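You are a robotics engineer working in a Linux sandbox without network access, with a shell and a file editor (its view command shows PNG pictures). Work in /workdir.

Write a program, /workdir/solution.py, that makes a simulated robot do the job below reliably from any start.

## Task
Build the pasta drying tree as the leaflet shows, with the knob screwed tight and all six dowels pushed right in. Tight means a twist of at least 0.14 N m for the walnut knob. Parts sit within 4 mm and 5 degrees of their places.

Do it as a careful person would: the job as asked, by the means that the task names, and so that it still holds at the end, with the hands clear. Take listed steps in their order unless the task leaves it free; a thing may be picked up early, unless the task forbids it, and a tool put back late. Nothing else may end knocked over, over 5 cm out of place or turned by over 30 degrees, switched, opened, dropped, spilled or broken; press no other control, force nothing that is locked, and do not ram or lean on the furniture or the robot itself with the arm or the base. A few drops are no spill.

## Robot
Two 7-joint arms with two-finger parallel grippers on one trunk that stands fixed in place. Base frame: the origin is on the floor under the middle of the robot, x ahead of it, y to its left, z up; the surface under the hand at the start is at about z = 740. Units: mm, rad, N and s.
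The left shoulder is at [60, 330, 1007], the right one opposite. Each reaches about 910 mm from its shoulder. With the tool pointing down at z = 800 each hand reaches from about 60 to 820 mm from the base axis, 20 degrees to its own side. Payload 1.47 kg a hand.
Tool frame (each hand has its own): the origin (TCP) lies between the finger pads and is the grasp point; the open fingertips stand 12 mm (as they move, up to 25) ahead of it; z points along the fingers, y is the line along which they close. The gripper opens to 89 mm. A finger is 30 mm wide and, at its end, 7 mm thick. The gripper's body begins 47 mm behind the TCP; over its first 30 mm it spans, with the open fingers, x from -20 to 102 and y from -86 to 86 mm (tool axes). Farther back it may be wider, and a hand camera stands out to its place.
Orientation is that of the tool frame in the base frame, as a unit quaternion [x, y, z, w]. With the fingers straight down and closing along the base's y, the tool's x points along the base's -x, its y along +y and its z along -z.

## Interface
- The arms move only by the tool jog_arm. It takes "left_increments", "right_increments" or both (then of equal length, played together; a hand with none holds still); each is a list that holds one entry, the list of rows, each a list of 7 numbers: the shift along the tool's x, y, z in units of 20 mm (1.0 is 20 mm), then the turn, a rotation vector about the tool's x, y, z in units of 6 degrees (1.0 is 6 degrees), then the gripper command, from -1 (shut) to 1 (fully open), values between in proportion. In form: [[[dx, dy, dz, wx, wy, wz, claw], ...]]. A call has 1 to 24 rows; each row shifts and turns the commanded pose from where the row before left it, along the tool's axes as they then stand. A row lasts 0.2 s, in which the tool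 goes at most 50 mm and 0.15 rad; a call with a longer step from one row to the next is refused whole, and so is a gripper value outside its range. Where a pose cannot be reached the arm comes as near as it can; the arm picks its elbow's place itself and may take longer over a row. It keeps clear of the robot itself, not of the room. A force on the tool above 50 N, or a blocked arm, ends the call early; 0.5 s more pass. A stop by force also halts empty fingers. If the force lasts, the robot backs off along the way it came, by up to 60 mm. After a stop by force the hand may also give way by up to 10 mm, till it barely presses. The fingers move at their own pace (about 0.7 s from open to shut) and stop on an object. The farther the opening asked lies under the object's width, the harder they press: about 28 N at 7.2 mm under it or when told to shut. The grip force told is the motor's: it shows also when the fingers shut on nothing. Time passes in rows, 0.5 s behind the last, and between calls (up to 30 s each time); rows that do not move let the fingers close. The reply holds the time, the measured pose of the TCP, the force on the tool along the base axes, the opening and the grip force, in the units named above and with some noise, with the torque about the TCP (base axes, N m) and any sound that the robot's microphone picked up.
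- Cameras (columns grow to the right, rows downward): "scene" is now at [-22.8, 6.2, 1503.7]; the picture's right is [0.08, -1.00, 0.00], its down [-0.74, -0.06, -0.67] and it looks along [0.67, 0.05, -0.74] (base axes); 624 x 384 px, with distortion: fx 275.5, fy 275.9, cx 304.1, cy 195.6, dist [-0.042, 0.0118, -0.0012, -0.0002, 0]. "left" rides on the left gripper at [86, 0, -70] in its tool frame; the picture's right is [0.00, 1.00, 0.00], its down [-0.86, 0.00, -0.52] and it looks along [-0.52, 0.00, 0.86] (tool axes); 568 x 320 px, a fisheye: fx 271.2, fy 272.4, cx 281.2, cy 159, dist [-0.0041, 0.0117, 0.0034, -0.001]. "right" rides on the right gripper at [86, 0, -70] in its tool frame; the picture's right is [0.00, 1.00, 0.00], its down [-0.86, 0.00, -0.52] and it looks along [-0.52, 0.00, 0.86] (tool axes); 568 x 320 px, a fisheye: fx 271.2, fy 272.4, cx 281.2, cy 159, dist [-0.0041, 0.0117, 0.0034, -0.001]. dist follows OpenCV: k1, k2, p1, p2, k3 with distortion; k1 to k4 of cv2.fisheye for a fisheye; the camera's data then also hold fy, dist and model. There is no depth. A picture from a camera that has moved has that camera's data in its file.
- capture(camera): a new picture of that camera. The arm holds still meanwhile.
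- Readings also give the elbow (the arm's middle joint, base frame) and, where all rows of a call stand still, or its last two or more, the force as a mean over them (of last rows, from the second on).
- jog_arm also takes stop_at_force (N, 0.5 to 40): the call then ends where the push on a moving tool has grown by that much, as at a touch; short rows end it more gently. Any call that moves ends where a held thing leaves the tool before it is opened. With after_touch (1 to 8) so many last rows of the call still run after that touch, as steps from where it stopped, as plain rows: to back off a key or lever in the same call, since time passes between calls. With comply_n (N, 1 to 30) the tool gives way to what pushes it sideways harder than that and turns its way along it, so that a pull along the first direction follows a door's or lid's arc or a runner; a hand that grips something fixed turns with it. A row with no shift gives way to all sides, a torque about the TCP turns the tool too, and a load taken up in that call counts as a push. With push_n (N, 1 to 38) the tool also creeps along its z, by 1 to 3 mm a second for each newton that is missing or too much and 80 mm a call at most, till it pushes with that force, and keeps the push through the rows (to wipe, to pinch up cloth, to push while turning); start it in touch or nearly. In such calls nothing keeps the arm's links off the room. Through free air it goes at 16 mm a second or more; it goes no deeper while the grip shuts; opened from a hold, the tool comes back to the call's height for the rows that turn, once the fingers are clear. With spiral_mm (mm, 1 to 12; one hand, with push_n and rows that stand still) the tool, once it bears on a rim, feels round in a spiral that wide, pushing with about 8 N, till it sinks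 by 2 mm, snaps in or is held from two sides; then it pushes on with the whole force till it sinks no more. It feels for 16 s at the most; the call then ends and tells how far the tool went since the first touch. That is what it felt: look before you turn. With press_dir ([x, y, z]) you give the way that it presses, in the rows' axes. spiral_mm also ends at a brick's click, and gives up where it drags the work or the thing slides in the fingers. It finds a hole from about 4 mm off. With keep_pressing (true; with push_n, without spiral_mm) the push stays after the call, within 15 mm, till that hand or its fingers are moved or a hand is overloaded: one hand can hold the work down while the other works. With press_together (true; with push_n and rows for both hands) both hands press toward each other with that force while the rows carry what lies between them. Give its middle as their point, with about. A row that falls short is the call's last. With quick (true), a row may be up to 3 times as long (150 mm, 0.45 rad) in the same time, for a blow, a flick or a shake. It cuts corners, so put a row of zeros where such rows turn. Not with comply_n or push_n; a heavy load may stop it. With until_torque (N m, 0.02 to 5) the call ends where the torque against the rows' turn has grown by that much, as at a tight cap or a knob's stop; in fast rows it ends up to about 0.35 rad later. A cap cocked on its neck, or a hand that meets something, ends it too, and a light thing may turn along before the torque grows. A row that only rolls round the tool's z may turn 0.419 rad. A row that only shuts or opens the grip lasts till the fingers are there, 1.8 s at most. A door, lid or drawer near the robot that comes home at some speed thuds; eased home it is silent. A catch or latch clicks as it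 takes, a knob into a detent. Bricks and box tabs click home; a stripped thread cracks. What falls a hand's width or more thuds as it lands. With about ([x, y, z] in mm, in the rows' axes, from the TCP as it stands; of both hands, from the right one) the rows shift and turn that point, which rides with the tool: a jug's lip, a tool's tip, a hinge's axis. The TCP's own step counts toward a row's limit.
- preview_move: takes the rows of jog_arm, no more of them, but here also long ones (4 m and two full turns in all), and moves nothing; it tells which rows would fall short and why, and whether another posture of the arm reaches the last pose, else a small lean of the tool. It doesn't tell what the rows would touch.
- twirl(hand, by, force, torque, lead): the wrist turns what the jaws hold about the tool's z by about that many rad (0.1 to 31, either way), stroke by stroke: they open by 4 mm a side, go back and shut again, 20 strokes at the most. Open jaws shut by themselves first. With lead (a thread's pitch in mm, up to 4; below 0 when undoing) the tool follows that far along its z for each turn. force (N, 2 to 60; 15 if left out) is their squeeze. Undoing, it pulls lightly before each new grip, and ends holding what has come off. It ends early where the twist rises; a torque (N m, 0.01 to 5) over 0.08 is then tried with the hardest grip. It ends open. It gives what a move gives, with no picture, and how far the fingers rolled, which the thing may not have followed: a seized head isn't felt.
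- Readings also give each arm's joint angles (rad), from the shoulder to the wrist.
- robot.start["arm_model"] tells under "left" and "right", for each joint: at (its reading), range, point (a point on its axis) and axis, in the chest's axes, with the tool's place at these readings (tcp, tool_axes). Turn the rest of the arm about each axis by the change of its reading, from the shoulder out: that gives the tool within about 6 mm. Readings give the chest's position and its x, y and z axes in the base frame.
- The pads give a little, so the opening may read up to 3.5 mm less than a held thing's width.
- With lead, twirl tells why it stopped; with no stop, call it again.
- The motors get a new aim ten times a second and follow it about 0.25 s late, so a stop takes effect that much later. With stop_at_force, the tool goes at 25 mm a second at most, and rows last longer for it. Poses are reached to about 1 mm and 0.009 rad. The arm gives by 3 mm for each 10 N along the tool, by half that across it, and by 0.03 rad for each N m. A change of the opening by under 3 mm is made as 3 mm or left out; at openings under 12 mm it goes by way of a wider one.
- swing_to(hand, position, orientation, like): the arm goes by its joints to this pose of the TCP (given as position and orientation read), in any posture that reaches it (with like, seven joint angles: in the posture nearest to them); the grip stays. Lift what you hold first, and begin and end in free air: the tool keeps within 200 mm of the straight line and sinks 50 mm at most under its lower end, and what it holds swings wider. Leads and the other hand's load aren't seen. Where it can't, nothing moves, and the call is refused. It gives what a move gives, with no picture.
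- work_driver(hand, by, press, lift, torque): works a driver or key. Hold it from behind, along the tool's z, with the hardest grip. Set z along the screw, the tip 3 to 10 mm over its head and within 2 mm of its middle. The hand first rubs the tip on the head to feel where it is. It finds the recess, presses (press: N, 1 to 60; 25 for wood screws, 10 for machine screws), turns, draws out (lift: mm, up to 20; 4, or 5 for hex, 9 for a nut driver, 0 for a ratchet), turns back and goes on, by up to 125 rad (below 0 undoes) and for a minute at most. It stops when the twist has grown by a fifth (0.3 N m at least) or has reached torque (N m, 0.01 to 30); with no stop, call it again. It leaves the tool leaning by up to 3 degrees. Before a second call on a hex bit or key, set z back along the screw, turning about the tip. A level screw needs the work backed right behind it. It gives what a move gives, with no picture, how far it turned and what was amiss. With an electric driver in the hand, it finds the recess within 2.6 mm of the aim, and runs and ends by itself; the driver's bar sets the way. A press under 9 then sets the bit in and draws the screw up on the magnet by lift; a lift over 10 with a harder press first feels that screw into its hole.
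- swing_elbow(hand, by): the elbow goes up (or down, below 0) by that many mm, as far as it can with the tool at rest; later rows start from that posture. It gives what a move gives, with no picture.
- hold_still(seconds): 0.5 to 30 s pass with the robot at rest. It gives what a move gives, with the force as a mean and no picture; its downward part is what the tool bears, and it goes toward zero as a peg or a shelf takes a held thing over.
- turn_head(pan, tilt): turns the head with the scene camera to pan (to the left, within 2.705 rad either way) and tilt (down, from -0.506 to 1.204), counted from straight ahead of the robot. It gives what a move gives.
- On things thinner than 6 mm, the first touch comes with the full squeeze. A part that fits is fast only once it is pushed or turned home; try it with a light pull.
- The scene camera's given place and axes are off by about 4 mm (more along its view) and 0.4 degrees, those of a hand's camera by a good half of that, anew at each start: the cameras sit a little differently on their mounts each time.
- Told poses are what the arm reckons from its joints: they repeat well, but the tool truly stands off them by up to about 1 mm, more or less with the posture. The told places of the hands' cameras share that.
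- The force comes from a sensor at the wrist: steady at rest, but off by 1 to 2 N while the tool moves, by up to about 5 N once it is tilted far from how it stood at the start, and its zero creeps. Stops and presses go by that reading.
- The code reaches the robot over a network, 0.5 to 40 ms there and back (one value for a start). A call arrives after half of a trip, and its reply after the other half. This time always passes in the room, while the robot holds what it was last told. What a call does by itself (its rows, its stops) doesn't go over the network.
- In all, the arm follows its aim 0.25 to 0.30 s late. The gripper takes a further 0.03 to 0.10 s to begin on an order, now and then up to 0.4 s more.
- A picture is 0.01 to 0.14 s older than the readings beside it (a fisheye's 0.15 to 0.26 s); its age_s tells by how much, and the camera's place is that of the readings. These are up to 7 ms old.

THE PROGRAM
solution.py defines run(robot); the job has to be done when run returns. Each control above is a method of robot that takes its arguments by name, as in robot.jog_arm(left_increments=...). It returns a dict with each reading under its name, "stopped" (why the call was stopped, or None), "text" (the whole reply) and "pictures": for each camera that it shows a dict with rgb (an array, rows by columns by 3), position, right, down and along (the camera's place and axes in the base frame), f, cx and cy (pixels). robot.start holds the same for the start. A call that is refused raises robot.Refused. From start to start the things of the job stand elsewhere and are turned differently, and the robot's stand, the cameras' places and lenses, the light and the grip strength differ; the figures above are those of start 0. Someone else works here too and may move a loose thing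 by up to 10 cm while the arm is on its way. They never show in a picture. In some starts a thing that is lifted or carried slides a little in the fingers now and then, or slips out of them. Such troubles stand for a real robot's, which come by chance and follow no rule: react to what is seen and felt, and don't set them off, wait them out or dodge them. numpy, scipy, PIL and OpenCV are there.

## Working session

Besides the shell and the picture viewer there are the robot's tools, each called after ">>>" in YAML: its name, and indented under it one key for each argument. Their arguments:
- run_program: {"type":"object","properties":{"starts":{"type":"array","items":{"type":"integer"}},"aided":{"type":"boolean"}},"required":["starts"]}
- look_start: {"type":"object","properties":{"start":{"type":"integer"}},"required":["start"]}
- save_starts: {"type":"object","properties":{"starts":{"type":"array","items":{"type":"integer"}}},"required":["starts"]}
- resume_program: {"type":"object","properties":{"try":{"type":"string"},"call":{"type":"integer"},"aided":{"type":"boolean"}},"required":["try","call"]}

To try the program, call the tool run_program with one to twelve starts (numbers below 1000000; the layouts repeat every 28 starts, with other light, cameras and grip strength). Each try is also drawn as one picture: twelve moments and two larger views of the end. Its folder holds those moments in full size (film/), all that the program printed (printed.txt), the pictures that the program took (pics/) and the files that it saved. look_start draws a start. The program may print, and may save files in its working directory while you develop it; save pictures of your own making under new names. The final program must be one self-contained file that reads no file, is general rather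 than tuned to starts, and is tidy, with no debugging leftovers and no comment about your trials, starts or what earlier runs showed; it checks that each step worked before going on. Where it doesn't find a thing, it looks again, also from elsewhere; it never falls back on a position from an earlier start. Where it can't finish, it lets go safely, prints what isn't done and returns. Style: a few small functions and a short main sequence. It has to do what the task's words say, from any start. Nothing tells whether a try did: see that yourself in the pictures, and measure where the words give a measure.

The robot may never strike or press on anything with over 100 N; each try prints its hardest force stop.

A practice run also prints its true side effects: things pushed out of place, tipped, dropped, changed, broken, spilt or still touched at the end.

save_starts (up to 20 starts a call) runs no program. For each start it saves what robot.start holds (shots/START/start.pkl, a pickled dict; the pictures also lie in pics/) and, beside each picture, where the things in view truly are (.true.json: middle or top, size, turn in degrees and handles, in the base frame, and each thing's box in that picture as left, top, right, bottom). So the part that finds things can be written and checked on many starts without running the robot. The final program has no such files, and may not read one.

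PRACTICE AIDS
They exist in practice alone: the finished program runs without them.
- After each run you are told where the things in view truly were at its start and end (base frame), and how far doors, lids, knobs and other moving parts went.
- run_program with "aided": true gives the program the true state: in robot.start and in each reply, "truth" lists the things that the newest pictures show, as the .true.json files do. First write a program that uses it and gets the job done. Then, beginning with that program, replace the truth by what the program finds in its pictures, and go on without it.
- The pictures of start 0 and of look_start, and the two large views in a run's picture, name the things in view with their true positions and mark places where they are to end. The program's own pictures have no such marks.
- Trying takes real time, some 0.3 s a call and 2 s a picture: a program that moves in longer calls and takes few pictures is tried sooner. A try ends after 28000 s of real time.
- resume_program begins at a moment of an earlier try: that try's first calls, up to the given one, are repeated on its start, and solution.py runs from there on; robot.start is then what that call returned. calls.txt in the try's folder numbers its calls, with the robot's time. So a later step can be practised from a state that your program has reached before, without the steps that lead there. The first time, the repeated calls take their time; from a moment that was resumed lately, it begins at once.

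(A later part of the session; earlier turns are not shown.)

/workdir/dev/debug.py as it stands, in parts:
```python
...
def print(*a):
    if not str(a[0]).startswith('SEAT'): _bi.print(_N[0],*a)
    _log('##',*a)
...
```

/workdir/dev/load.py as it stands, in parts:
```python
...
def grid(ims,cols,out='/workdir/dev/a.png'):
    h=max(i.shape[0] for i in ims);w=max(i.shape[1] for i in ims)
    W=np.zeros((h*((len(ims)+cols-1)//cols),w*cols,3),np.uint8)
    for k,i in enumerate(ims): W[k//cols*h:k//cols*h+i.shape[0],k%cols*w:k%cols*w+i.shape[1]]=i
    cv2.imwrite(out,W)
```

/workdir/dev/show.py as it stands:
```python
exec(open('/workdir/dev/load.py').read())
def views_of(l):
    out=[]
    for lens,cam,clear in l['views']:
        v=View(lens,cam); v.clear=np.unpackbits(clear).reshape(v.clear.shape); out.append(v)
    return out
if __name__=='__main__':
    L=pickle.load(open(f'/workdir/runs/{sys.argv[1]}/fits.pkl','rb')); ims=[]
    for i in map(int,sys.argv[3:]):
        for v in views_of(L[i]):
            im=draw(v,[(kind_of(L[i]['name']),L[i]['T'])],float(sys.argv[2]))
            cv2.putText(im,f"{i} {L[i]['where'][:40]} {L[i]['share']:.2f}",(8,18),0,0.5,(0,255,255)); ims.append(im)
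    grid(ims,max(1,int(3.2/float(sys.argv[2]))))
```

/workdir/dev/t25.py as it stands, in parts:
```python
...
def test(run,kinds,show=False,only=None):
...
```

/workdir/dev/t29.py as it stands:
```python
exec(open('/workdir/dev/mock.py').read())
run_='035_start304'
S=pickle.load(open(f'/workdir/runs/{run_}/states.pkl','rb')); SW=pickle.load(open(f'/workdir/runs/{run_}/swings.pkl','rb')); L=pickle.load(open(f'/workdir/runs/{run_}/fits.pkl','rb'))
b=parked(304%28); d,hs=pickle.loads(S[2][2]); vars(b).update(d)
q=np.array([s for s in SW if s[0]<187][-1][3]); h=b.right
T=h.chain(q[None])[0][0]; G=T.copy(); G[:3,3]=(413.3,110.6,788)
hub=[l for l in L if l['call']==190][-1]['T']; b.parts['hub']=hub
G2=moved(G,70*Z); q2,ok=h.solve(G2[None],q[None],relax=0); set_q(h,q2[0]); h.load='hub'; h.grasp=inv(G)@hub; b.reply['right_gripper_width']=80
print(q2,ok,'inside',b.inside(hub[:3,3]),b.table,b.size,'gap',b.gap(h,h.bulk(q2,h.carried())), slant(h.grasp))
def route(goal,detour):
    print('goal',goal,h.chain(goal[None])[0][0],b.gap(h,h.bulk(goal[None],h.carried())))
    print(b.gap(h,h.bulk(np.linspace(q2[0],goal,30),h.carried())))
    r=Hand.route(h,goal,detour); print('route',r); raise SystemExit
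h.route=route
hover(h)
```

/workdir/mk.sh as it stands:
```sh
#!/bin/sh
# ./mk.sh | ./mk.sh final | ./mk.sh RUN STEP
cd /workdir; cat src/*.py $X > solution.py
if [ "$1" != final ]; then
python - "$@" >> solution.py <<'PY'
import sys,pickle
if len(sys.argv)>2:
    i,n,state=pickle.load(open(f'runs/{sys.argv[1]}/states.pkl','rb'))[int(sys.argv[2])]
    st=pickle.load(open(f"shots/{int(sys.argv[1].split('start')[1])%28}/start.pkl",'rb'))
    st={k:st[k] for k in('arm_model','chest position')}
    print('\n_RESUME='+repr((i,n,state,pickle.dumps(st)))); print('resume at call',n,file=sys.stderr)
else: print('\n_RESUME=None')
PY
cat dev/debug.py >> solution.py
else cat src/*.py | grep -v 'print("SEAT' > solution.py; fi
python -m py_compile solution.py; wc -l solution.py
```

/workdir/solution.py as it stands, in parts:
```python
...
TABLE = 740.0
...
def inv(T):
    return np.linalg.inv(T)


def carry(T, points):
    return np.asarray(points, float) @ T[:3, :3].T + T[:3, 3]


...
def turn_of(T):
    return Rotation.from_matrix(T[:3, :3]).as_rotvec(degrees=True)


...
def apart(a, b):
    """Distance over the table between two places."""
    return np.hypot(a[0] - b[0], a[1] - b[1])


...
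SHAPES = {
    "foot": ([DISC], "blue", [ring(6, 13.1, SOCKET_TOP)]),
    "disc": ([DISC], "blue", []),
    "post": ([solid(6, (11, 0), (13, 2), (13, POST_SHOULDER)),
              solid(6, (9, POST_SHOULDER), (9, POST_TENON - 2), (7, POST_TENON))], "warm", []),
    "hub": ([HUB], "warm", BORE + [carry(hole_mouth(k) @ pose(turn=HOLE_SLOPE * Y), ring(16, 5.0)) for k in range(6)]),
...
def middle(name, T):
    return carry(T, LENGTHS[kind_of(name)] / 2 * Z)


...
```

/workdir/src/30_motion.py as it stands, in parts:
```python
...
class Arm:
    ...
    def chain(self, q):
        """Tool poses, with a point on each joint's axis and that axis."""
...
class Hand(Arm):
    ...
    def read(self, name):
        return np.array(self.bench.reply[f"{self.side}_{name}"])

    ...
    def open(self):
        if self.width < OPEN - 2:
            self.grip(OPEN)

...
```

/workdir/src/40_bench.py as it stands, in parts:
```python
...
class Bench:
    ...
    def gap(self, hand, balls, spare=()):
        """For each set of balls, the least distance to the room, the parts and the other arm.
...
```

```bash
cd /workdir; C=190 dev/lt 036_start330 200 260 | awk '/FIT/{ if ($0 !~ /share (0\.[6-9]|1\.)/) next} {print}' | grep -v "let_go\|sighting [fr]" | head -60
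```

```text
200 ## INJECTED DROP knob swing<travel<hover<put_down<take [ 774.7 -207.9  818.3]
200 ## Setback: the knob has slipped out of the fingers
211 t316/0.9 turn_head r outlooks<survey {'pan': 0, 'tilt': 0.85} [ 331.2 -619.1 1080.4] F [0.8 0.1 0. ] M [0.0, 0.11, -0.05] w 22.0  
212    truth scene foot [631, -134, 772] 1/0; post [631, -134, 922] -59/0; hub [631, -134, 1052] 121/0; dowel [587, 160, 760] 170/92; knob [751, -246, 759] -124/142
212 ## SEAT sighting knob 0.88 [ 742.5 -242.5  740. ] 0.0
213 t320/3.0 jog_arm r grip<open<pick_up<take<set_knob  [ 330.2 -620.1 1080.4] F [ 0.6 -0.1  0. ] M [0.02, 0.09, -0.04] w 88.8  
219    truth right foot [631, -134, 772] 1/0; post [631, -134, 922] -59/0; hub [631, -134, 1052] 121/0; dowel [587, 160, 760] 170/92; knob [751, -246, 759] -124/142
219    FIT 87 knob find<pick_up<take<set_knob<screw_knob share 0.73 mid [ 753.3 -243.3  758.1] moved [ 0.8 -3.3  0.1] [-0.   0.  -3.6]
219    FIT 95 knob find<pick_up<take<set_knob<screw_knob share 0.61 mid [ 746.5 -246.   748.7] moved [-5.5 -5.7 -7.9] [ 2.2  0.4 -0.7]
219    FIT 101 knob find<pick_up<take<set_knob<screw_knob share 0.64 mid [ 751.  -245.6  754.8] moved [-1.  -5.3 -1.8] [2.  0.8 8.6]
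219    FIT 129 knob find<pick_up<take<set_knob<screw_knob share 0.65 mid [ 753.3 -243.3  758.2] moved [ 0.8 -0.8  0.2] [-0.   0.   1.2]
219    FIT 137 knob find<pick_up<take<set_knob<screw_knob share 0.71 mid [ 753.2 -243.4  758.1] moved [7.6 8.6 0.1] [-0.  0. -3.]
222    truth right foot [631, -134, 772] 1/0; post [631, -134, 922] -59/0; hub [631, -134, 1052] 121/0; dowel [587, 160, 760] 170/92; knob [751, -246, 759] -124/142
222    FIT 159 knob find<pick_up<take<set_knob<screw_knob share 0.64 mid [ 753.7 -243.6  758.2] moved [ 0.4 -0.3  0.2] [ 0.  -0.   0.8]
222    FIT 161 knob find<pick_up<take<set_knob<screw_knob share 0.64 mid [ 753.6 -243.6  758.1] moved [ 1.1 -1.1  0.1] [-0.  -0.  -2.3]
222    FIT 167 knob find<pick_up<take<set_knob<screw_knob share 0.61 mid [ 748.7 -246.4  758.9] moved [-3.2 -3.6  2.3] [ 2.7 -2.2 -8.8]
222    FIT 201 knob find<pick_up<take<set_knob<screw_knob share 0.64 mid [ 753.7 -243.6  758.2] moved [ 0.4 -0.3  0.2] [ 0.  -0.   0.8]
222    FIT 203 knob find<pick_up<take<set_knob<screw_knob share 0.62 mid [ 753.7 -243.6  758.3] moved [-9.6 -0.2  0.3] [ 0.  -0.   1.1]
222    FIT 209 knob find<pick_up<take<set_knob<screw_knob share 0.64 mid [ 753.7 -243.6  758.2] moved [8.5 5.6 0.2] [ 0.  -0.   0.7]
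222    FIT 211 knob find<pick_up<take<set_knob<screw_knob share 0.61 mid [ 753.7 -243.6  758.3] moved [-2.7  9.3  0.3] [ 0.  -0.   1.2]
223 t334/2.5 jog_arm r grip<pick_up<take<set_knob<screw_knob  [ 753.  -243.4  875. ] F [ 0.3 -0.2  0.2] M [0.03, 0.05, -0.01] w 59.6  
224 t335/1.5 jog_arm r go<pick_up<take<set_knob<screw_knob  [ 753.9 -243.4  815.9] F [ 0.2 -0.1  0.1] M [0.01, 0.04, 0.0] w 59.6  
225 t338/2.2 jog_arm r go<pick_up<take<set_knob<screw_knob {'stop_at_force': 7} [ 753.7 -244.   772.8] F [0.2 0.  0.1] M [0.01, 0.04, 0.0] w 59.6  
226 t339/1.0 jog_arm r go<pick_up<take<set_knob<screw_knob {'stop_at_force': 7} [ 753.6 -243.3  773.6] F [ 0.1 -0.1  0. ] M [0.02, 0.02, 0.0] w 59.6  
227    truth right foot [631, -134, 772] 1/0; post [631, -134, 922] -59/0; hub [631, -134, 1052] 121/0; dowel [587, 160, 760] 170/92; knob [751, -246, 759] -124/142
227    FIT 238 knob find<pick_up<take<set_knob<screw_knob share 0.73 mid [ 745.4 -246.7  756.3] moved [ 1.9 -3.5 -0.3] [-1.1 -3.4  1.2]
227    FIT 239 knob find<pick_up<take<set_knob<screw_knob share 0.71 mid [ 745.5 -246.2  756.3] moved [ 2.  -3.  -0.3] [-1.2 -5.4  0.2]
228 t342/2.5 jog_arm r go<pick_up<take<set_knob<screw_knob  [ 752.4 -243.4  874.1] F [ 0.2  0.2 -0.1] M [-0.02, 0.04, -0.01] w 59.6  
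229 t344/1.2 jog_arm r grip<open<pick_up<take<set_knob  [ 752.4 -243.4  874.1] F [ 0.4 -0.1  0.1] M [0.03, 0.05, 0.0] w 88.8  
233    truth right foot [631, -134, 772] 1/0; post [631, -134, 922] -59/0; hub [631, -134, 1052] 121/0; dowel [587, 160, 760] 170/92; knob [751, -246, 759] -124/142
233    FIT 327 knob find<pick_up<take<set_knob<screw_knob share 0.60 mid [ 751.9 -246.3  757. ] moved [2.5 3.8 0.4] [ -2.1  -2.4 -15.7]
238    truth right foot [631, -134, 772] 1/0; post [631, -134, 922] -59/0; hub [631, -134, 1052] 121/0; dowel [587, 160, 760] 170/92; knob [751, -246, 759] -124/142
238    FIT 380 knob find<pick_up<take<set_knob<screw_knob share 0.72 mid [ 751.1 -245.9  758.6] moved [-0.8  0.4  1.6] [  2.3  -2.2 -25.8]
238    FIT 398 knob find<pick_up<take<set_knob<screw_knob share 0.74 mid [ 751.  -245.8  758.3] moved [-1.2  1.1  1.7] [0.9 0.2 0.6]
238    FIT 422 knob find<pick_up<take<set_knob<screw_knob share 0.72 mid [ 751.1 -245.9  758.6] moved [-0.8  0.4  1.6] [  2.3  -2.2 -25.8]
238    FIT 424 knob find<pick_up<take<set_knob<screw_knob share 0.72 mid [ 751.1 -245.8  758.6] moved [-10.8   0.5   1.6] [  2.4  -2.2 -25.9]
238    FIT 426 knob find<pick_up<take<set_knob<screw_knob share 0.73 mid [ 751.  -245.7  758.4] moved [-3.9 -9.   1.4] [  2.2  -2.1 -25.9]
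238    FIT 428 knob find<pick_up<take<set_knob<screw_knob share 0.72 mid [ 751.1 -245.7  758.5] moved [ 7.3 -5.3  1.5] [  2.1  -2.2 -25.4]
238    FIT 430 knob find<pick_up<take<set_knob<screw_knob share 0.62 mid [ 750.6 -245.7  758.3] moved [6.8 6.4 1.3] [  1.2  -0.8 -20. ]
247    truth right foot [631, -134, 772] 1/0; post [631, -134, 922] -59/0; hub [631, -134, 1052] 121/0; dowel [587, 160, 760] 170/92; knob [751, -246, 759] -124/142
247    FIT 454 knob find<pick_up<take<set_knob<screw_knob share 0.67 mid [ 751.1 -246.1  759.7] moved [ 0.1 -0.3  1.3] [ -0.5  -0.5 -13.8]
247    FIT 455 knob find<pick_up<take<set_knob<screw_knob share 0.78 mid [ 751.2 -245.   757.5] moved [ 0.2  0.8 -0.8] [ -2.7   0.6 -13.4]
247    FIT 470 knob find<pick_up<take<set_knob<screw_knob share 0.77 mid [ 751.1 -245.7  758.2] moved [1.1 1.2 1.6] [ 2.8  1.4 22.3]
247    FIT 472 knob find<pick_up<take<set_knob<screw_knob share 0.68 mid [ 751.  -245.9  759.2] moved [1.1 1.  2.6] [ -0.   -0.2 -13.1]
247    FIT 473 knob find<pick_up<take<set_knob<screw_knob share 0.74 mid [ 751.1 -244.3  755.9] moved [ 1.1  2.6 -0.7] [  1.3   0.3 -13.6]
247    FIT 496 knob find<pick_up<take<set_knob<screw_knob share 0.67 mid [ 751.1 -246.1  759.7] moved [ 0.1 -0.3  1.3] [ -0.5  -0.5 -13.8]
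247    FIT 497 knob find<pick_up<take<set_knob<screw_knob share 0.78 mid [ 751.2 -245.   757.5] moved [ 0.2  0.8 -0.8] [ -2.7   0.6 -13.4]
247    FIT 498 knob find<pick_up<take<set_knob<screw_knob share 0.67 mid [ 751.1 -246.2  759.7] moved [-9.9 -0.3  1.4] [ -0.5  -0.5 -13.8]
247    FIT 500 knob find<pick_up<take<set_knob<screw_knob share 0.68 mid [ 751.1 -245.9  759.3] moved [-3.1 -9.6  1. ] [ -0.6  -0.1 -13.8]
247    FIT 502 knob find<pick_up<take<set_knob<screw_knob share 0.69 mid [ 751.1 -245.9  759.3] moved [ 8.1 -6.   1. ] [ -0.8  -0.1 -13.8]
247    FIT 503 knob find<pick_up<take<set_knob<screw_knob share 0.75 mid [ 751.  -244.2  755.6] moved [ 8.1 -4.3 -2.7] [  2.   -0.2 -14.9]
247    FIT 504 knob find<pick_up<take<set_knob<screw_knob share 0.68 mid [ 751.1 -246.1  759.6] moved [8.2 5.6 1.3] [ -0.4  -0.1 -14. ]
247    FIT 506 knob find<pick_up<take<set_knob<screw_knob share 0.66 mid [ 751.1 -246.1  759.8] moved [-3.   9.2  1.4] [ -1.3  -0.5 -13.5]
251    truth right foot [631, -134, 772] 1/0; post [631, -134, 922] -59/0; hub [631, -134, 1052] 121/0; dowel [587, 160, 760] 170/92; knob [751, -246, 759] -124/142
251    FIT 528 knob find<pick_up<take<set_knob<screw_knob share 0.78 mid [ 750.7 -245.   758.2] moved [-0.5 -0.   0.7] [ 1.5 -0.8 -6. ]
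251    FIT 529 knob find<pick_up<take<set_knob<screw_knob share 0.61 mid [ 751.2 -245.3  758.9] moved [-0.1 -0.3  1.4] [-1.3 -1.5 -6.3]
251    FIT 531 knob find<pick_up<take<set_knob<screw_knob share 0.60 mid [ 750.9 -246.9  757.8] moved [ 0.9 -1.9 -0.2] [-0.   0.   0.9]
251    FIT 544 knob find<pick_up<take<set_knob<screw_knob share 0.76 mid [ 751.1 -245.1  758.1] moved [ 1.  -0.6  1.5] [ 2.5  0.3 17.3]
251    FIT 546 knob find<pick_up<take<set_knob<screw_knob share 0.75 mid [ 750.7 -245.   757.9] moved [ 0.6 -0.5  1.3] [ -0.8  -2.4 -17.2]
251    FIT 547 knob find<pick_up<take<set_knob<screw_knob share 0.66 mid [ 751.2 -245.1  758.4] moved [ 1.1 -0.7  1.8] [ -1.   -2.4 -17.8]
```

```bash
cd /workdir; python - <<'E'
import glob,re
tp=[]
for f in sorted(glob.glob('runs/02[5-9]*/log.txt')+glob.glob('runs/03*/log.txt')):
    if re.search('start(231|234|245)',f): continue
    started=False
    for l in open(f):
        if 'SEAT started' in l: started=float(l.split()[-1])>4
        elif '== STEP' in l: started=False
        elif 'SEAT seen' in l and started: tp.append((float(l.split()[-1]),f[5:-8],l.split()[0],l.split()[4]))
print(len(tp),sorted(tp)[:8])
E
C=190 dev/lt 036_start334 120 200 | grep -v "FIT\|let_go\|sighting [frk]" | head -60
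```

```text
228 [(0.23, '031_start203', '451', '20.0'), (0.68, '027_start160', '248', '27.6'), (0.68, '031_start209', '475', '26.6'), (0.71, '027_start140', '552', '14.0'), (0.73, '030_start171', '586', '26.8'), (0.76, '031_start198', '459', '26.7'), (0.77, '027_start150', '293', '26.3'), (0.77, '027_start163', '448', '26.1')]
121 t166/0.7 turn_head r outlooks<survey {'pan': 0, 'tilt': 0.85} [ 329.8 -618.7 1080. ] F [ 0.5  0.  -0.2] M [-0.02, 0.07, -0.02] w 22.0  
122 ## SEAT sighting hub 0.95 [510. -50. 740.] 0.0
123 t169/2.3 jog_arm r grip<open<find_hub_top<take<push_on  [ 329.8 -618.7 1080. ] F [0.4 0.  0.2] M [0.0, 0.07, -0.02] w 88.8  
131 ## SEAT top 252.31595 119.10056 [ 0.8 -0.1  0.6]
139 t190/1.1 jog_arm r grip<pick_up<take<push_on  [453.4 -25.3 840.1] F [ 0.5  1.1 -0.2] M [-0.08, 0.02, -0.15] w 88.8  
140 t192/1.5 jog_arm r go<pick_up<take<push_on  [480.6 -39.4 798.1] F [ 0.4  0.8 -0.5] M [-0.07, -0.01, -0.11] w 88.8  
141 t195/2.1 jog_arm r go<pick_up<take<push_on {'stop_at_force': 7} [500.2 -49.2 767.7] F [ 0.4  0.9 -0.1] M [-0.06, 0.03, -0.1] w 88.8  
143 t197/2.8 jog_arm r grip<pick_up<take<push_on  [500.1 -48.4 767.5] F [ 0.3  1.  -0.2] M [-0.08, 0.01, -0.09] w 80.0  
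144 t199/2.4 jog_arm r go<pick_up<take<push_on  [500.  -49.  837.6] F [ 0.1  1.2 -0.1] M [-0.08, 0.01, -0.13] w 0.0 STOP stopped in row 7 (right hand): the held thing left the tool; the comm
144 ## Setback: the hub has slipped out of the fingers
157 t217/0.8 turn_head r outlooks<survey {'pan': 0, 'tilt': 0.85} [ 330.  -618.8 1080.7] F [ 0.5 -0.2  0. ] M [0.04, 0.07, -0.01] w 22.0  
158    truth scene foot [675, 24, 772] -24/0; post [675, 24, 922] 156/0; hub [509, -55, 758] -115/180; knob [701, -356, 758] 126/0
158 ## SEAT sighting hub 0.97 [520.  -52.5 740. ] 0.0
159 t221/3.1 jog_arm r grip<open<find_hub_top<take<push_on  [ 329.9 -620.  1079.6] F [0.7 0.1 0.1] M [0.0, 0.1, -0.04] w 88.8  
166    truth right foot [675, 24, 772] -24/0; post [675, 24, 922] 156/0; hub [509, -55, 758] -115/180; knob [701, -356, 758] 126/0
166 ## SEAT top 293.40332 110.92012 [ 0.7 -0.   0.7]
172    truth right foot [675, 24, 772] -24/0; post [675, 24, 922] 156/0; hub [509, -55, 758] -115/180; knob [701, -356, 758] 126/0
173 t238/1.1 jog_arm r grip<pick_up<take<push_on  [461.8 -32.5 839.8] F [ 0.7  1.  -0.3] M [-0.08, 0.02, -0.15] w 88.8  
174 t240/1.5 jog_arm r go<pick_up<take<push_on  [490.  -46.5 798.3] F [0.6 1.3 0. ] M [-0.09, 0.05, -0.18] w 88.8  
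175 t242/1.8 jog_arm r go<pick_up<take<push_on {'stop_at_force': 7} [509.1 -55.  767.5] F [ 0.4  0.9 -0.2] M [-0.07, 0.01, -0.12] w 88.8  
176 t244/1.3 jog_arm r go<pick_up<take<push_on {'stop_at_force': 7} [510.2 -54.8 768.4] F [ 0.3  0.8 -0.3] M [-0.06, 0.0, -0.1] w 88.8  
177    truth right foot [675, 24, 772] -24/0; post [675, 24, 922] 156/0; hub [509, -55, 758] -115/180; knob [701, -356, 758] 126/0
178 t245/2.3 jog_arm r grip<pick_up<take<push_on  [510.1 -55.  768.4] F [-0.1  0.9  0.2] M [-0.09, 0.02, -0.11] w 80.0  
179 t247/4.0 jog_arm r go<pick_up<take<push_on  [509.7 -55.1 838.3] F [ 0.5  1.  -1.2] M [-0.07, 0.04, -0.13] w 80.0  
182 t251/2.1 swing_to r swing<travel<hover<put_down<take  [ 501.5    5.9 1095.4] F [-0.5  0.7 -0.5] M [-0.05, -0.08, -0.06] w 6.0 STOP stopped (right hand): the held thing left the tool; the
182 ## Setback: the hub has slipped out of the fingers
193 t267/0.8 turn_head r outlooks<survey {'pan': 0, 'tilt': 0.85} [ 329.8 -618.8 1080.5] F [0.8 0.1 0.3] M [0.02, 0.12, -0.04] w 22.0  
194    truth scene foot [675, 24, 772] -24/0; post [675, 24, 922] 156/0; hub [488, -337, 18] -116/0; knob [701, -356, 758] 126/0
194 ## SEAT sighting hub 0.49 [992.5 570.  740. ] 0.0
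195 t269/1.8 turn_head r outlooks<survey {'pan': 0.25, 'tilt': 0.75} [ 329.8 -618.8 1080.5] F [0.9 0.1 0.1] M [0.01, 0.14, -0.05] w 22.0  
196    truth scene foot [675, 24, 772] -24/0; post [675, 24, 922] 156/0; hub [488, -337, 18] -116/0; knob [701, -356, 758] 126/0
196 ## SEAT sighting hub 0.49 [992.5 572.5 740. ] 0.0
```

```bash
cd /workdir; C=190 dev/lt 036_start304 120 131 | grep -v "FIT\|let_go"; C=190 dev/lt 036_start324 40 56 | grep -v "FIT\|let_go"; ls runs/036_start304/pics | tail -3; ls runs/036_start324/pics | tail -3; python - <<'E'
import cv2,glob,numpy as np
ims=[]
for r,box in (('304',(230,120,400,290)),('324',(320,70,490,240))):
    f=sorted(glob.glob(f'/workdir/runs/036_start{r}/pics/*scene.png'))[-1]; im=cv2.imread(f)
    ims.append(cv2.resize(im[box[1]:box[3],box[0]:box[2]],None,fx=4,fy=4,interpolation=cv2.INTER_CUBIC))
cv2.imwrite('/workdir/dev/a.png',np.hstack(ims))
E
```

```text
127 t190/0.8 turn_head r outlooks<survey {'pan': 0, 'tilt': 0.85} [ 330.1 -620.2 1080.3] F [0.3 1.1 0. ] M [-0.13, 0.04, -0.05] w 22.0  
128    truth scene foot [591, 72, 772] 88/0; post [591, 72, 922] 28/0; hub [573, 15, 806] -26/137; knob [646, -152, 758] -137/0
128 ## SEAT sighting foot 0.63 [587.5  75.  740. ] 0.0
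128 ## SEAT sighting rest 1.0 [560. 340. 740.] 92.0
128 ## SEAT sighting hub 0.58 [620.    7.5 740. ] 0.0
128 ## SEAT sighting knob 0.96 [ 645.  -152.5  740. ] 0.0
130 ## Setback: the left hand cannot get there
51 t65/0.8 turn_head r outlooks<survey {'pan': 0, 'tilt': 0.85} [ 330.  -619.6 1080.2] F [-0.1  0.2  0.4] M [-0.02, 0.02, -0.03] w 21.9  
52    truth scene foot [706, -69, 772] -128/0; post [790, -338, 770] 169/84; hub [742, -499, 758] -126/0; knob [669, -313, 758] 112/0
52 ## SEAT sighting foot 0.97 [707.5 -65.  740. ] 0.0
52 ## SEAT sighting rest 0.89 [675.  182.5 740. ] 90.0
52 ## SEAT sighting post 0.55 [ 810. -335.  740.] 90.0
52 ## SEAT sighting hub 0.62 [ 725.  -482.5  740. ] 0.0
52 ## SEAT sighting knob 0.89 [ 672.5 -310.   740. ] 0.0
54 ## Setback: the left hand cannot get there
261_scene.png
273_scene.json
273_scene.png
192_scene.png
194_scene.json
194_scene.png
```

View /workdir/dev/a.png

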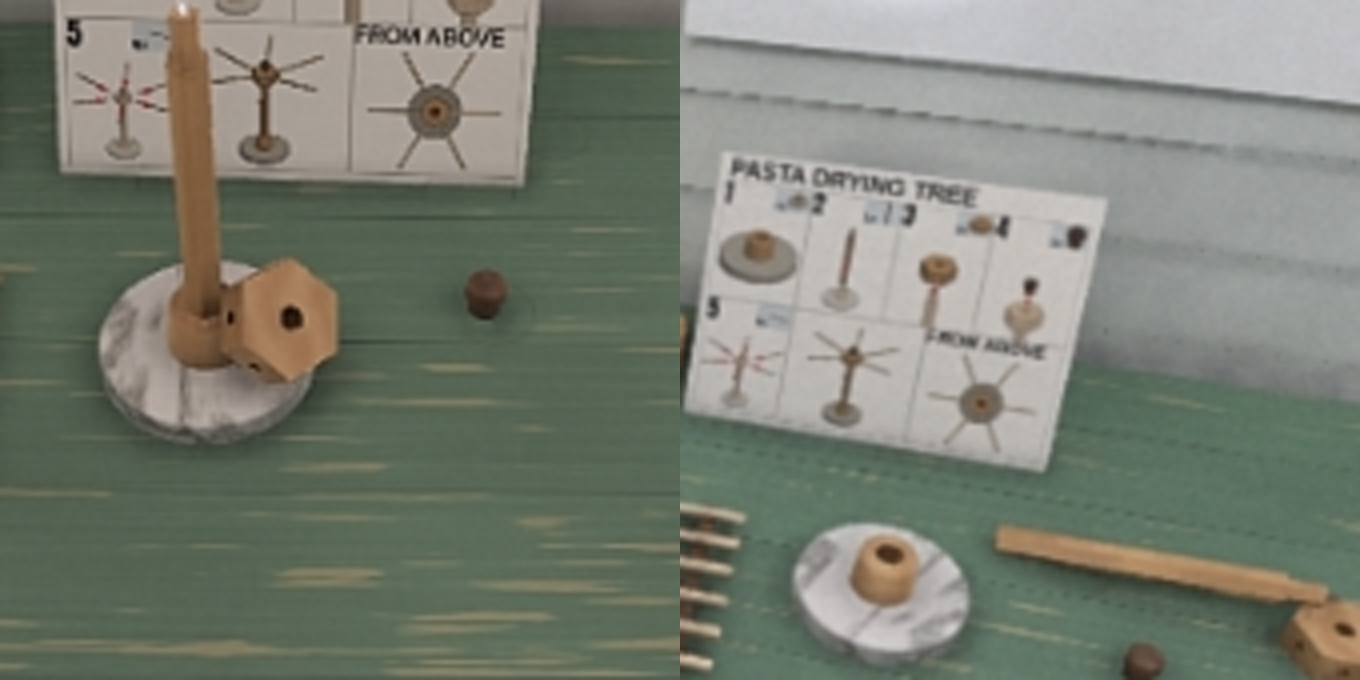

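```bash
cd /workdir; python - <<'E'
import sys
sys.path.insert(0,'dev'); from ed import sub
sub('60','    if share > 0.45:\n        return T','    if share > 0.62:\n        return T')
sub('40','''[(16.6, turn, 75, 0) for turn in range(0, 360, 45)],''','''[(17, turn, tilt, 0) for tilt in (75, 142) for turn in range(0, 360, 45)],''')
sub('30','''        stops = sorted(stops[gap(stops) > margin + 10], key=lambda q: np.abs(q - start).sum() + np.abs(q - goal).sum())
        outward, inward = [], []
        for q in stops:''','''        stops = stops[gap(stops) > margin + 10]
        height = self.chain(stops)[0][:, 2, 3] if self.load else 0
        outward, inward = [], []
        for q in stops[np.argsort((np.abs(stops - start) + np.abs(stops - goal)).sum(1) + height / 60)]:''')
sub('30','''on a free way to a goal posture; none if no way is found."""''','''on a free way to a goal posture, a held part kept low; none if there is no way."""''')
E
cat dev/t25.py; python - <<'E'
src=open('/workdir/dev/t29.py').read().split('def route')[0]
exec(src)
print(h.chain(np.zeros((0,7)))[0].shape)
E
```

```text
# offline: find() on logged first views of pick_up, against truth
exec(open('/workdir/dev/mock.py').read()); exec(open('/workdir/dev/show.py').read().split("if __name__")[0])
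import time
NAMES={'post':'beech post','hub':'six-sided hub','knob':'walnut knob','dowel':'birch'}
def test(run,kinds,show=False,only=None):
    L=pickle.load(open(f'/workdir/runs/{run}/fits.pkl','rb')); done=set(); ims=[]
    for i,l in enumerate(L):
        if l['where'].startswith('find<pick_up') and l['call'] not in done and l['name'] in kinds and (not only or l['call'] in only):
            done.add(l['call']); v=views_of(l)[0]; name=l['name']
            b=Bench(Fake(0)); b.parts={name:l['T0']}; b.built=['foot']
            t0=time.time(); ok=b.find(name,v); T=b.parts[name]
            ts=[t for t in l['truth'] if NAMES[name] in t['name'] and 'rest' not in t['name']]
            if not ts: print(run,l['call'],name,ok,'no truth'); continue
            t=min(ts,key=lambda t:np.linalg.norm(t['centre']-middle(name,T)))
            err=middle(name,T)-t['centre']; tilt=np.degrees(np.arccos(T[2,2].clip(-1,1)))
            old=max((m for m in L[i:i+200] if m['call']==l['call']),key=lambda m:m['share'])
            if show or not ok or np.linalg.norm(err)>3: print(run,l['call'],name,ok,err,f"tilt {tilt:.0f}/{t['tilt']} {time.time()-t0:.1f}s old {old['share']:.2f}",middle(name,old['T'])-t['centre'],flush=True)
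            if show: ims.append(draw(v,[(name,T)],0.8))
    return ims
if __name__=='__main__':
    ims=test('032_start226',['hub'],True,range(100,160))+test('032_start251',['hub'],True,range(120,210))+test('032_start236',['post'],True,range(56,75))
    grid(ims,3)
[[0.46 0.48 0.23 1.85 0.77 0.98 0.22]] [ True] inside 89.00303888079151 [[  0.01  -1.     0.   675.78]
 [  1.     0.01   0.    17.74]
 [  0.     0.     1.   740.  ]
 [  0.     0.     0.     1.  ]] [656.27 362.42] gap [26.39] 59.3078202692365
(0, 4, 4)
```

```bash
cd /workdir; cat > dev/t30.py <<'E'
exec(open('/workdir/dev/t25.py').read().split("if __name__")[0])
ims=test('036_start330',['knob'],True,range(180,300))
grid(ims[:9],3)
E
python dev/t30.py; C=190 dev/lt 036_start330 160 200 | grep -v "FIT\|let_go" | head -30
```

```text
160 t224/1.0 jog_arm r grip<pick_up<take<push_on  [569.3 -29.2 848.8] F [0.5 0.3 0.2] M [-0.04, 0.07, 0.01] w 88.8  
161 t226/1.2 jog_arm r go<pick_up<take<push_on  [586.9  -7.2 801.1] F [0.3 0.2 0.1] M [-0.02, 0.04, 0.01] w 88.8  
162 t228/1.9 jog_arm r go<pick_up<take<push_on {'stop_at_force': 7} [599.5   6.6 768.4] F [0.1 0.3 0. ] M [-0.02, 0.01, -0.02] w 88.8  
163    truth right foot [631, -134, 772] 1/0; post [631, -134, 922] -58/0; hub [600, 5, 758] 137/0; dowel [587, 160, 760] 170/92; knob [795, -150, 758] 71/0
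164 t230/2.2 jog_arm r grip<pick_up<take<push_on  [599.6   6.6 768.5] F [-0.3 -0.2  0.3] M [-0.04, 0.0, -0.02] w 79.9  
165 t232/3.1 jog_arm r go<pick_up<take<push_on  [599.7   6.  838.5] F [ 0.3  0.2 -0.9] M [-0.04, 0.05, 0.0] w 79.9  
175    truth right foot [631, -134, 772] 1/0; post [631, -134, 922] -58/0; hub [557, -212, 1057] 121/0; dowel [587, 160, 760] 170/92; knob [795, -150, 758] 71/0
176 t247/4.1 jog_arm r go<hold_over<push_on  [ 557.2 -211.2 1128.6] F [ 0.4  0.1 -1. ] M [-0.01, 0.06, 0.01] w 79.9  
177 t249/3.8 jog_arm r go<hold_over<push_on  [ 631.3 -133.3 1127.8] F [ 0.2  0.1 -1. ] M [-0.02, 0.03, 0.0] w 79.9  
178    truth right foot [631, -134, 772] 1/0; post [631, -134, 922] -58/0; hub [631, -134, 1117] 122/1; dowel [587, 160, 760] 170/92; knob [795, -150, 758] 71/0
179 t250/2.2 jog_arm r go<hold_over<push_on  [ 631.4 -133.6 1111.9] F [ 0.3  0.1 -1.1] M [-0.01, 0.03, 0.01] w 79.9  
180 t270/37.7 jog_arm r press<push_on {'push_n': 20, 'press_dir': [-0.78, 0.01, 0.62], 'spiral_mm': 4} [ 630.8 -133.3 1062.1] F [ 0.5 -0.4  7.1] M [-0.15, 0.07, 0.02] w 79.9  the right tool 
181 t272/2.3 hold_still r push_on  [ 630.8 -133.3 1062.1] F [ 0.5 -0.4  6.9] M [-0.14, 0.06, 0.02] w 79.9  
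181 ## SEAT hub [0.2 0.1 0.2] [ 0.2 -0.7 -0.7]
183 == STEP 3 screw_knob cpu11 pic24
190    truth right foot [631, -134, 772] 1/0; post [631, -134, 922] -59/0; hub [631, -134, 1052] 121/0; dowel [587, 160, 760] 170/92; knob [795, -150, 758] 71/0
191 t286/2.0 jog_arm r grip<pick_up<take<set_knob<screw_knob  [ 772.2 -177.6  861.9] F [0.3 0.2 0. ] M [-0.02, 0.05, 0.01] w 60.1  
192 t288/1.7 jog_arm r go<pick_up<take<set_knob<screw_knob  [ 784.  -167.4  809.2] F [ 0.4 -0.1  0.2] M [0.01, 0.06, 0.03] w 60.1  
193 t291/2.1 jog_arm r go<pick_up<take<set_knob<screw_knob {'stop_at_force': 7} [ 791.9 -155.3  770.9] F [ 0.4 -0.1 -0.1] M [0.02, 0.04, 0.02] w 60.1  
194    truth right foot [631, -134, 772] 1/0; post [631, -134, 922] -59/0; hub [631, -134, 1052] 121/0; dowel [587, 160, 760] 170/92; knob [795, -150, 758] 71/0
195 t292/2.3 jog_arm r grip<pick_up<take<set_knob<screw_knob  [ 791.9 -155.3  770.7] F [ 0.4  0.3 -0.1] M [0.0, 0.04, 0.01] w 33.2  
196 t295/2.6 jog_arm r go<pick_up<take<set_knob<screw_knob  [ 791.6 -154.8  841.1] F [ 0.3 -0.1 -0.1] M [0.02, 0.04, 0.02] w 33.2  
197    truth right foot [631, -134, 772] 1/0; post [631, -134, 922] -59/0; hub [631, -134, 1052] 121/0; dowel [587, 160, 760] 170/92; knob [794, -150, 828] 71/0
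200 ## INJECTED DROP knob swing<travel<hover<put_down<take [ 774.7 -207.9  818.3]
200 ## Setback: the knob has slipped out of the fingersTraceback (most recent call last):
  File "/workdir/dev/t30.py", line 1, in <module>
    exec(open('/workdir/dev/t25.py').read().split("if __name__")[0])
    ~~~~^^^^^^^^^^^^^^^^^^^^^^^^^^^^^^^^^^^^^^^^^^^^^^^^^^^^^^^^^^^^
  File "<string>", line 2
    exec(open('/workdir/dev/mock.py').read()); exec(open('/workdir/dev/show.py').read().split("
                                                                                              ^
SyntaxError: unterminated string literal (detected at line 2)
```

View /workdir/dev/a.png

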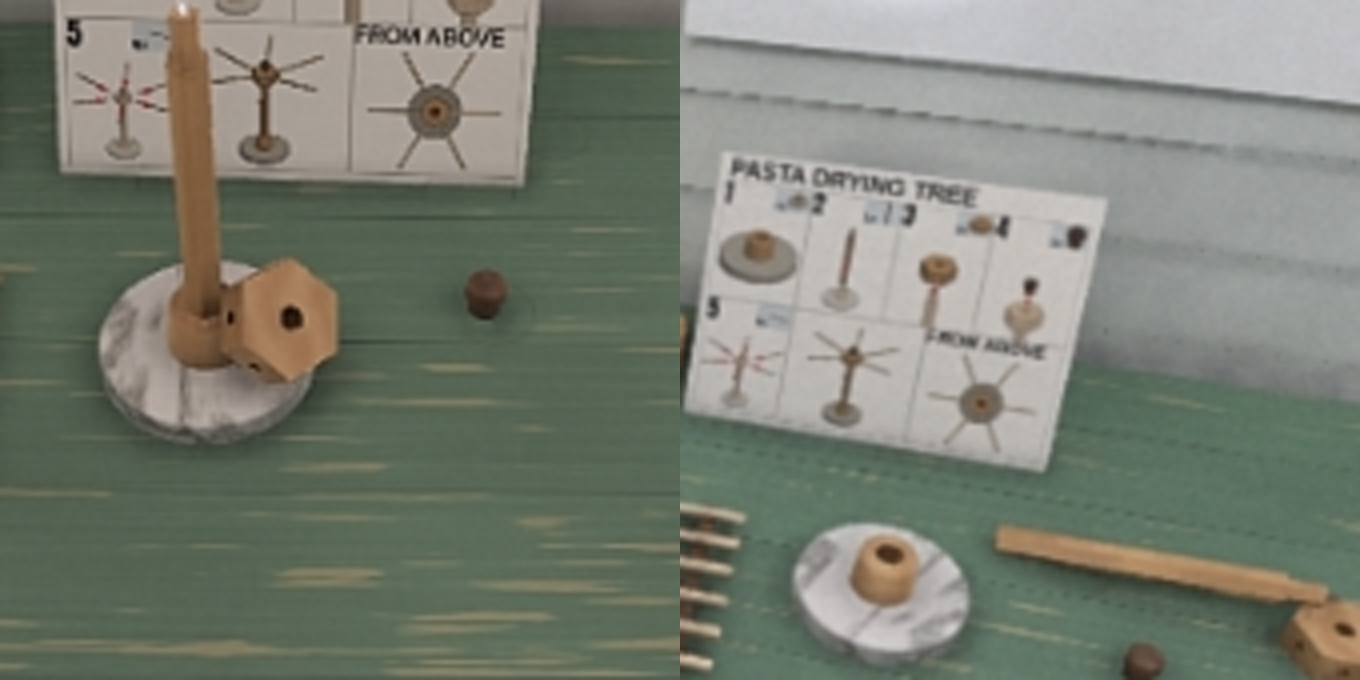

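```bash
cd /workdir; cat > dev/t30.py <<'E'
exec(open('/workdir/dev/t25.py').read().rsplit("if __name__",1)[0])
ims=test('036_start330',['knob'],True,range(180,300))
grid(ims[:9],3)
E
python dev/t30.py
```

```text
036_start330 190 knob True [-0.33  0.56  0.  ] tilt 0/0 0.0s old 0.99 [-0.33  0.56  0.  ]
036_start330 194 knob True [-0.32  0.48 -0.  ] tilt 0/0 0.0s old 0.95 [-0.32  0.48 -0.  ]
036_start330 219 knob True [1.   0.86 1.21] tilt 159/142 0.6s old 0.73 [ 2.27  2.68 -1.  ]
036_start330 222 knob True [0.97 0.43 1.14] tilt 142/142 0.6s old 0.64 [ 2.69  2.39 -1.  ]
036_start330 227 knob True [-22.9   -4.63 -14.57] tilt 141/142 0.6s old 0.73 [-5.58 -0.69 -2.69]
036_start330 233 knob True [0.98 0.31 1.91] tilt 143/142 0.6s old 0.60 [ 0.87 -0.27 -2.02]
036_start330 238 knob True [ 0.35 -0.1   0.05] tilt 144/142 0.6s old 0.74 [ 0.02  0.16 -0.67]
036_start330 247 knob True [ 0.01  0.54 -0.6 ] tilt 144/142 0.6s old 0.78 [ 0.23  1.   -1.5 ]
036_start330 251 knob True [-0.15  0.74 -0.15] tilt 143/142 0.6s old 0.78 [-0.29  1.06 -1.05]
036_start330 255 knob True [ 0.31  0.68 -0.05] tilt 144/142 0.6s old 0.45 [ 4.08  8.14 -1.13]
036_start330 277 knob True [0.73 0.5  0.51] tilt 142/142 0.6s old 0.66 [ 2.18  2.68 -1.  ]
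036_start330 280 knob True [0.73 0.49 0.79] tilt 143/142 0.6s old 0.62 [ 2.32  2.54 -1.  ]
036_start330 285 knob True [0.4  0.55 0.27] tilt 142/142 0.6s old 0.70 [-5.36 -0.18 -2.91]
036_start330 291 knob True [0.98 0.13 1.48] tilt 142/142 0.6s old 0.66 [ 0.51 -1.37 -4.03]
036_start330 298 knob True [-0.12  1.68  0.31] tilt 143/142 0.5s old 0.78 [ 0.14  1.7  -0.82]
```

View /workdir/dev/a.png

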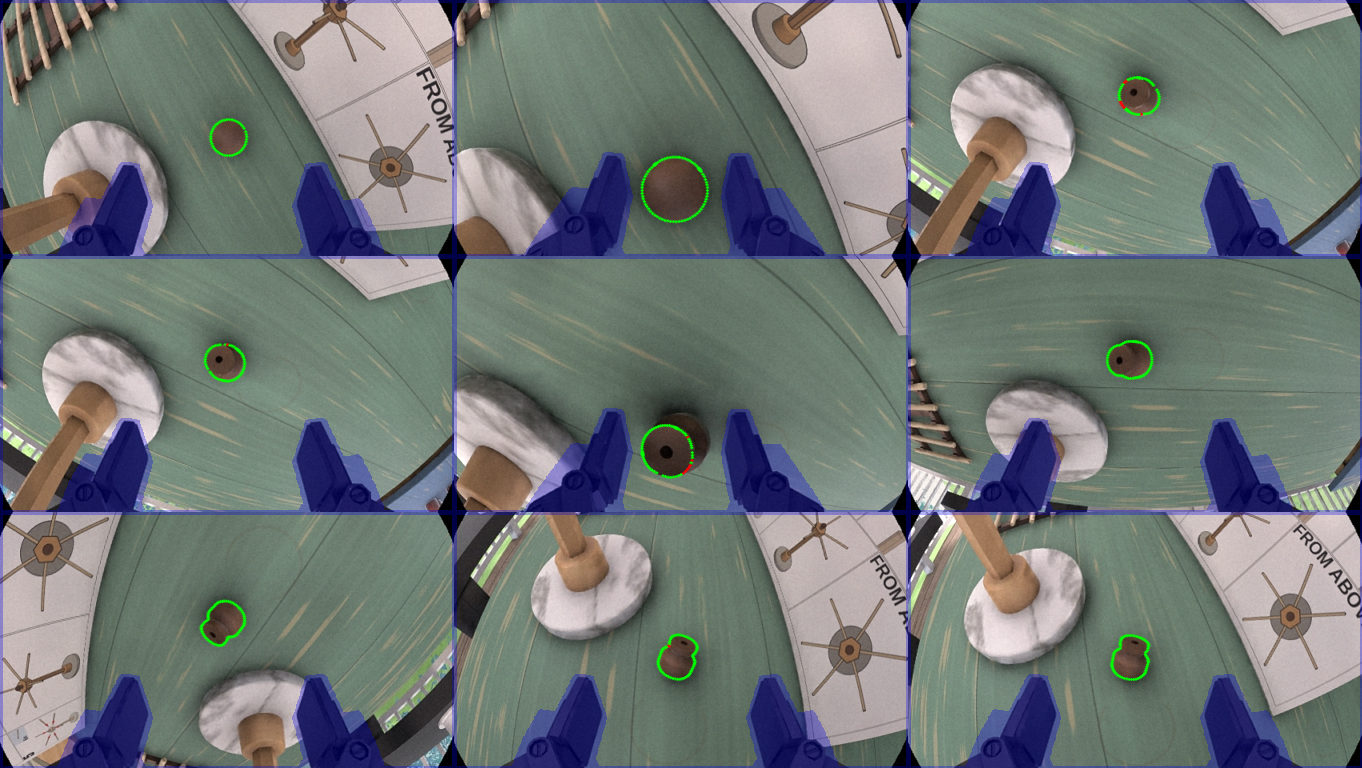

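```bash
cd /workdir; python - <<'E'
import sys
sys.path.insert(0,'dev'); from ed import sub
sub('40','''            another = name == "dowel" and apart(middle(name, T), before) > 22
            fits.append((share - 0.35 * another - 0.1''','''            sunk = carry(T, np.vstack(SHAPES[shape][0]))[:, 2].min() < TABLE - 6
            another = name == "dowel" and apart(middle(name, T), before) > 22
            fits.append((share - 0.35 * (sunk or another) - 0.1''')
sub('50','''    """How far a part has moved, in mm, with a degree counted as one. Along a dowel it counts less."""
    turn = turn_of(inv(before) @ after)[:2 if name == "knob" else 3]
''','''    """How far a part has moved, in mm and degrees. A knob's turn and a dowel's lengthwise shift count less."""
    turn = turn_of(inv(before) @ after) * ((0.3, 0.3, 0) if name == "knob" else 1)
''')
sub('30','''"""Postures to pass through on a free way to a goal posture, a held part kept low; none if there is no way."""''','''"""Postures that lead freely to a goal posture, keeping a held part low; none if no way is found."""''')
E
python dev/t30.py | head -6; ./mk.sh final;  awk 'length>120{print FILENAME": "FNR": "length}' solution.py; ./mk.sh; cp -r src /tmp/src_037
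```

```text
036_start330 190 knob True [-0.33  0.56  0.  ] tilt 0/0 0.0s old 0.99 [-0.33  0.56  0.  ]
036_start330 194 knob True [-0.32  0.48 -0.  ] tilt 0/0 0.0s old 0.95 [-0.32  0.48 -0.  ]
036_start330 219 knob True [1.   0.86 1.21] tilt 159/142 0.5s old 0.73 [ 2.27  2.68 -1.  ]
036_start330 222 knob True [0.97 0.43 1.14] tilt 142/142 0.6s old 0.64 [ 2.69  2.39 -1.  ]
036_start330 227 knob True [0.75 0.58 0.72] tilt 142/142 1.6s old 0.73 [-5.58 -0.69 -2.69]
036_start330 233 knob True [0.98 0.31 1.91] tilt 143/142 0.6s old 0.60 [ 0.87 -0.27 -2.02]
1386 solution.py
solution.py: 669: 121
1479 solution.pyTraceback (most recent call last):
  File "/workdir/dev/t30.py", line 2, in <module>
    ims=test('036_start330',['knob'],True,range(180,300))
  File "<string>", line 17, in test
BrokenPipeError: [Errno 32] Broken pipe
Exception ignored on flushing sys.stdout:
BrokenPipeError: [Errno 32] Broken pipe
```

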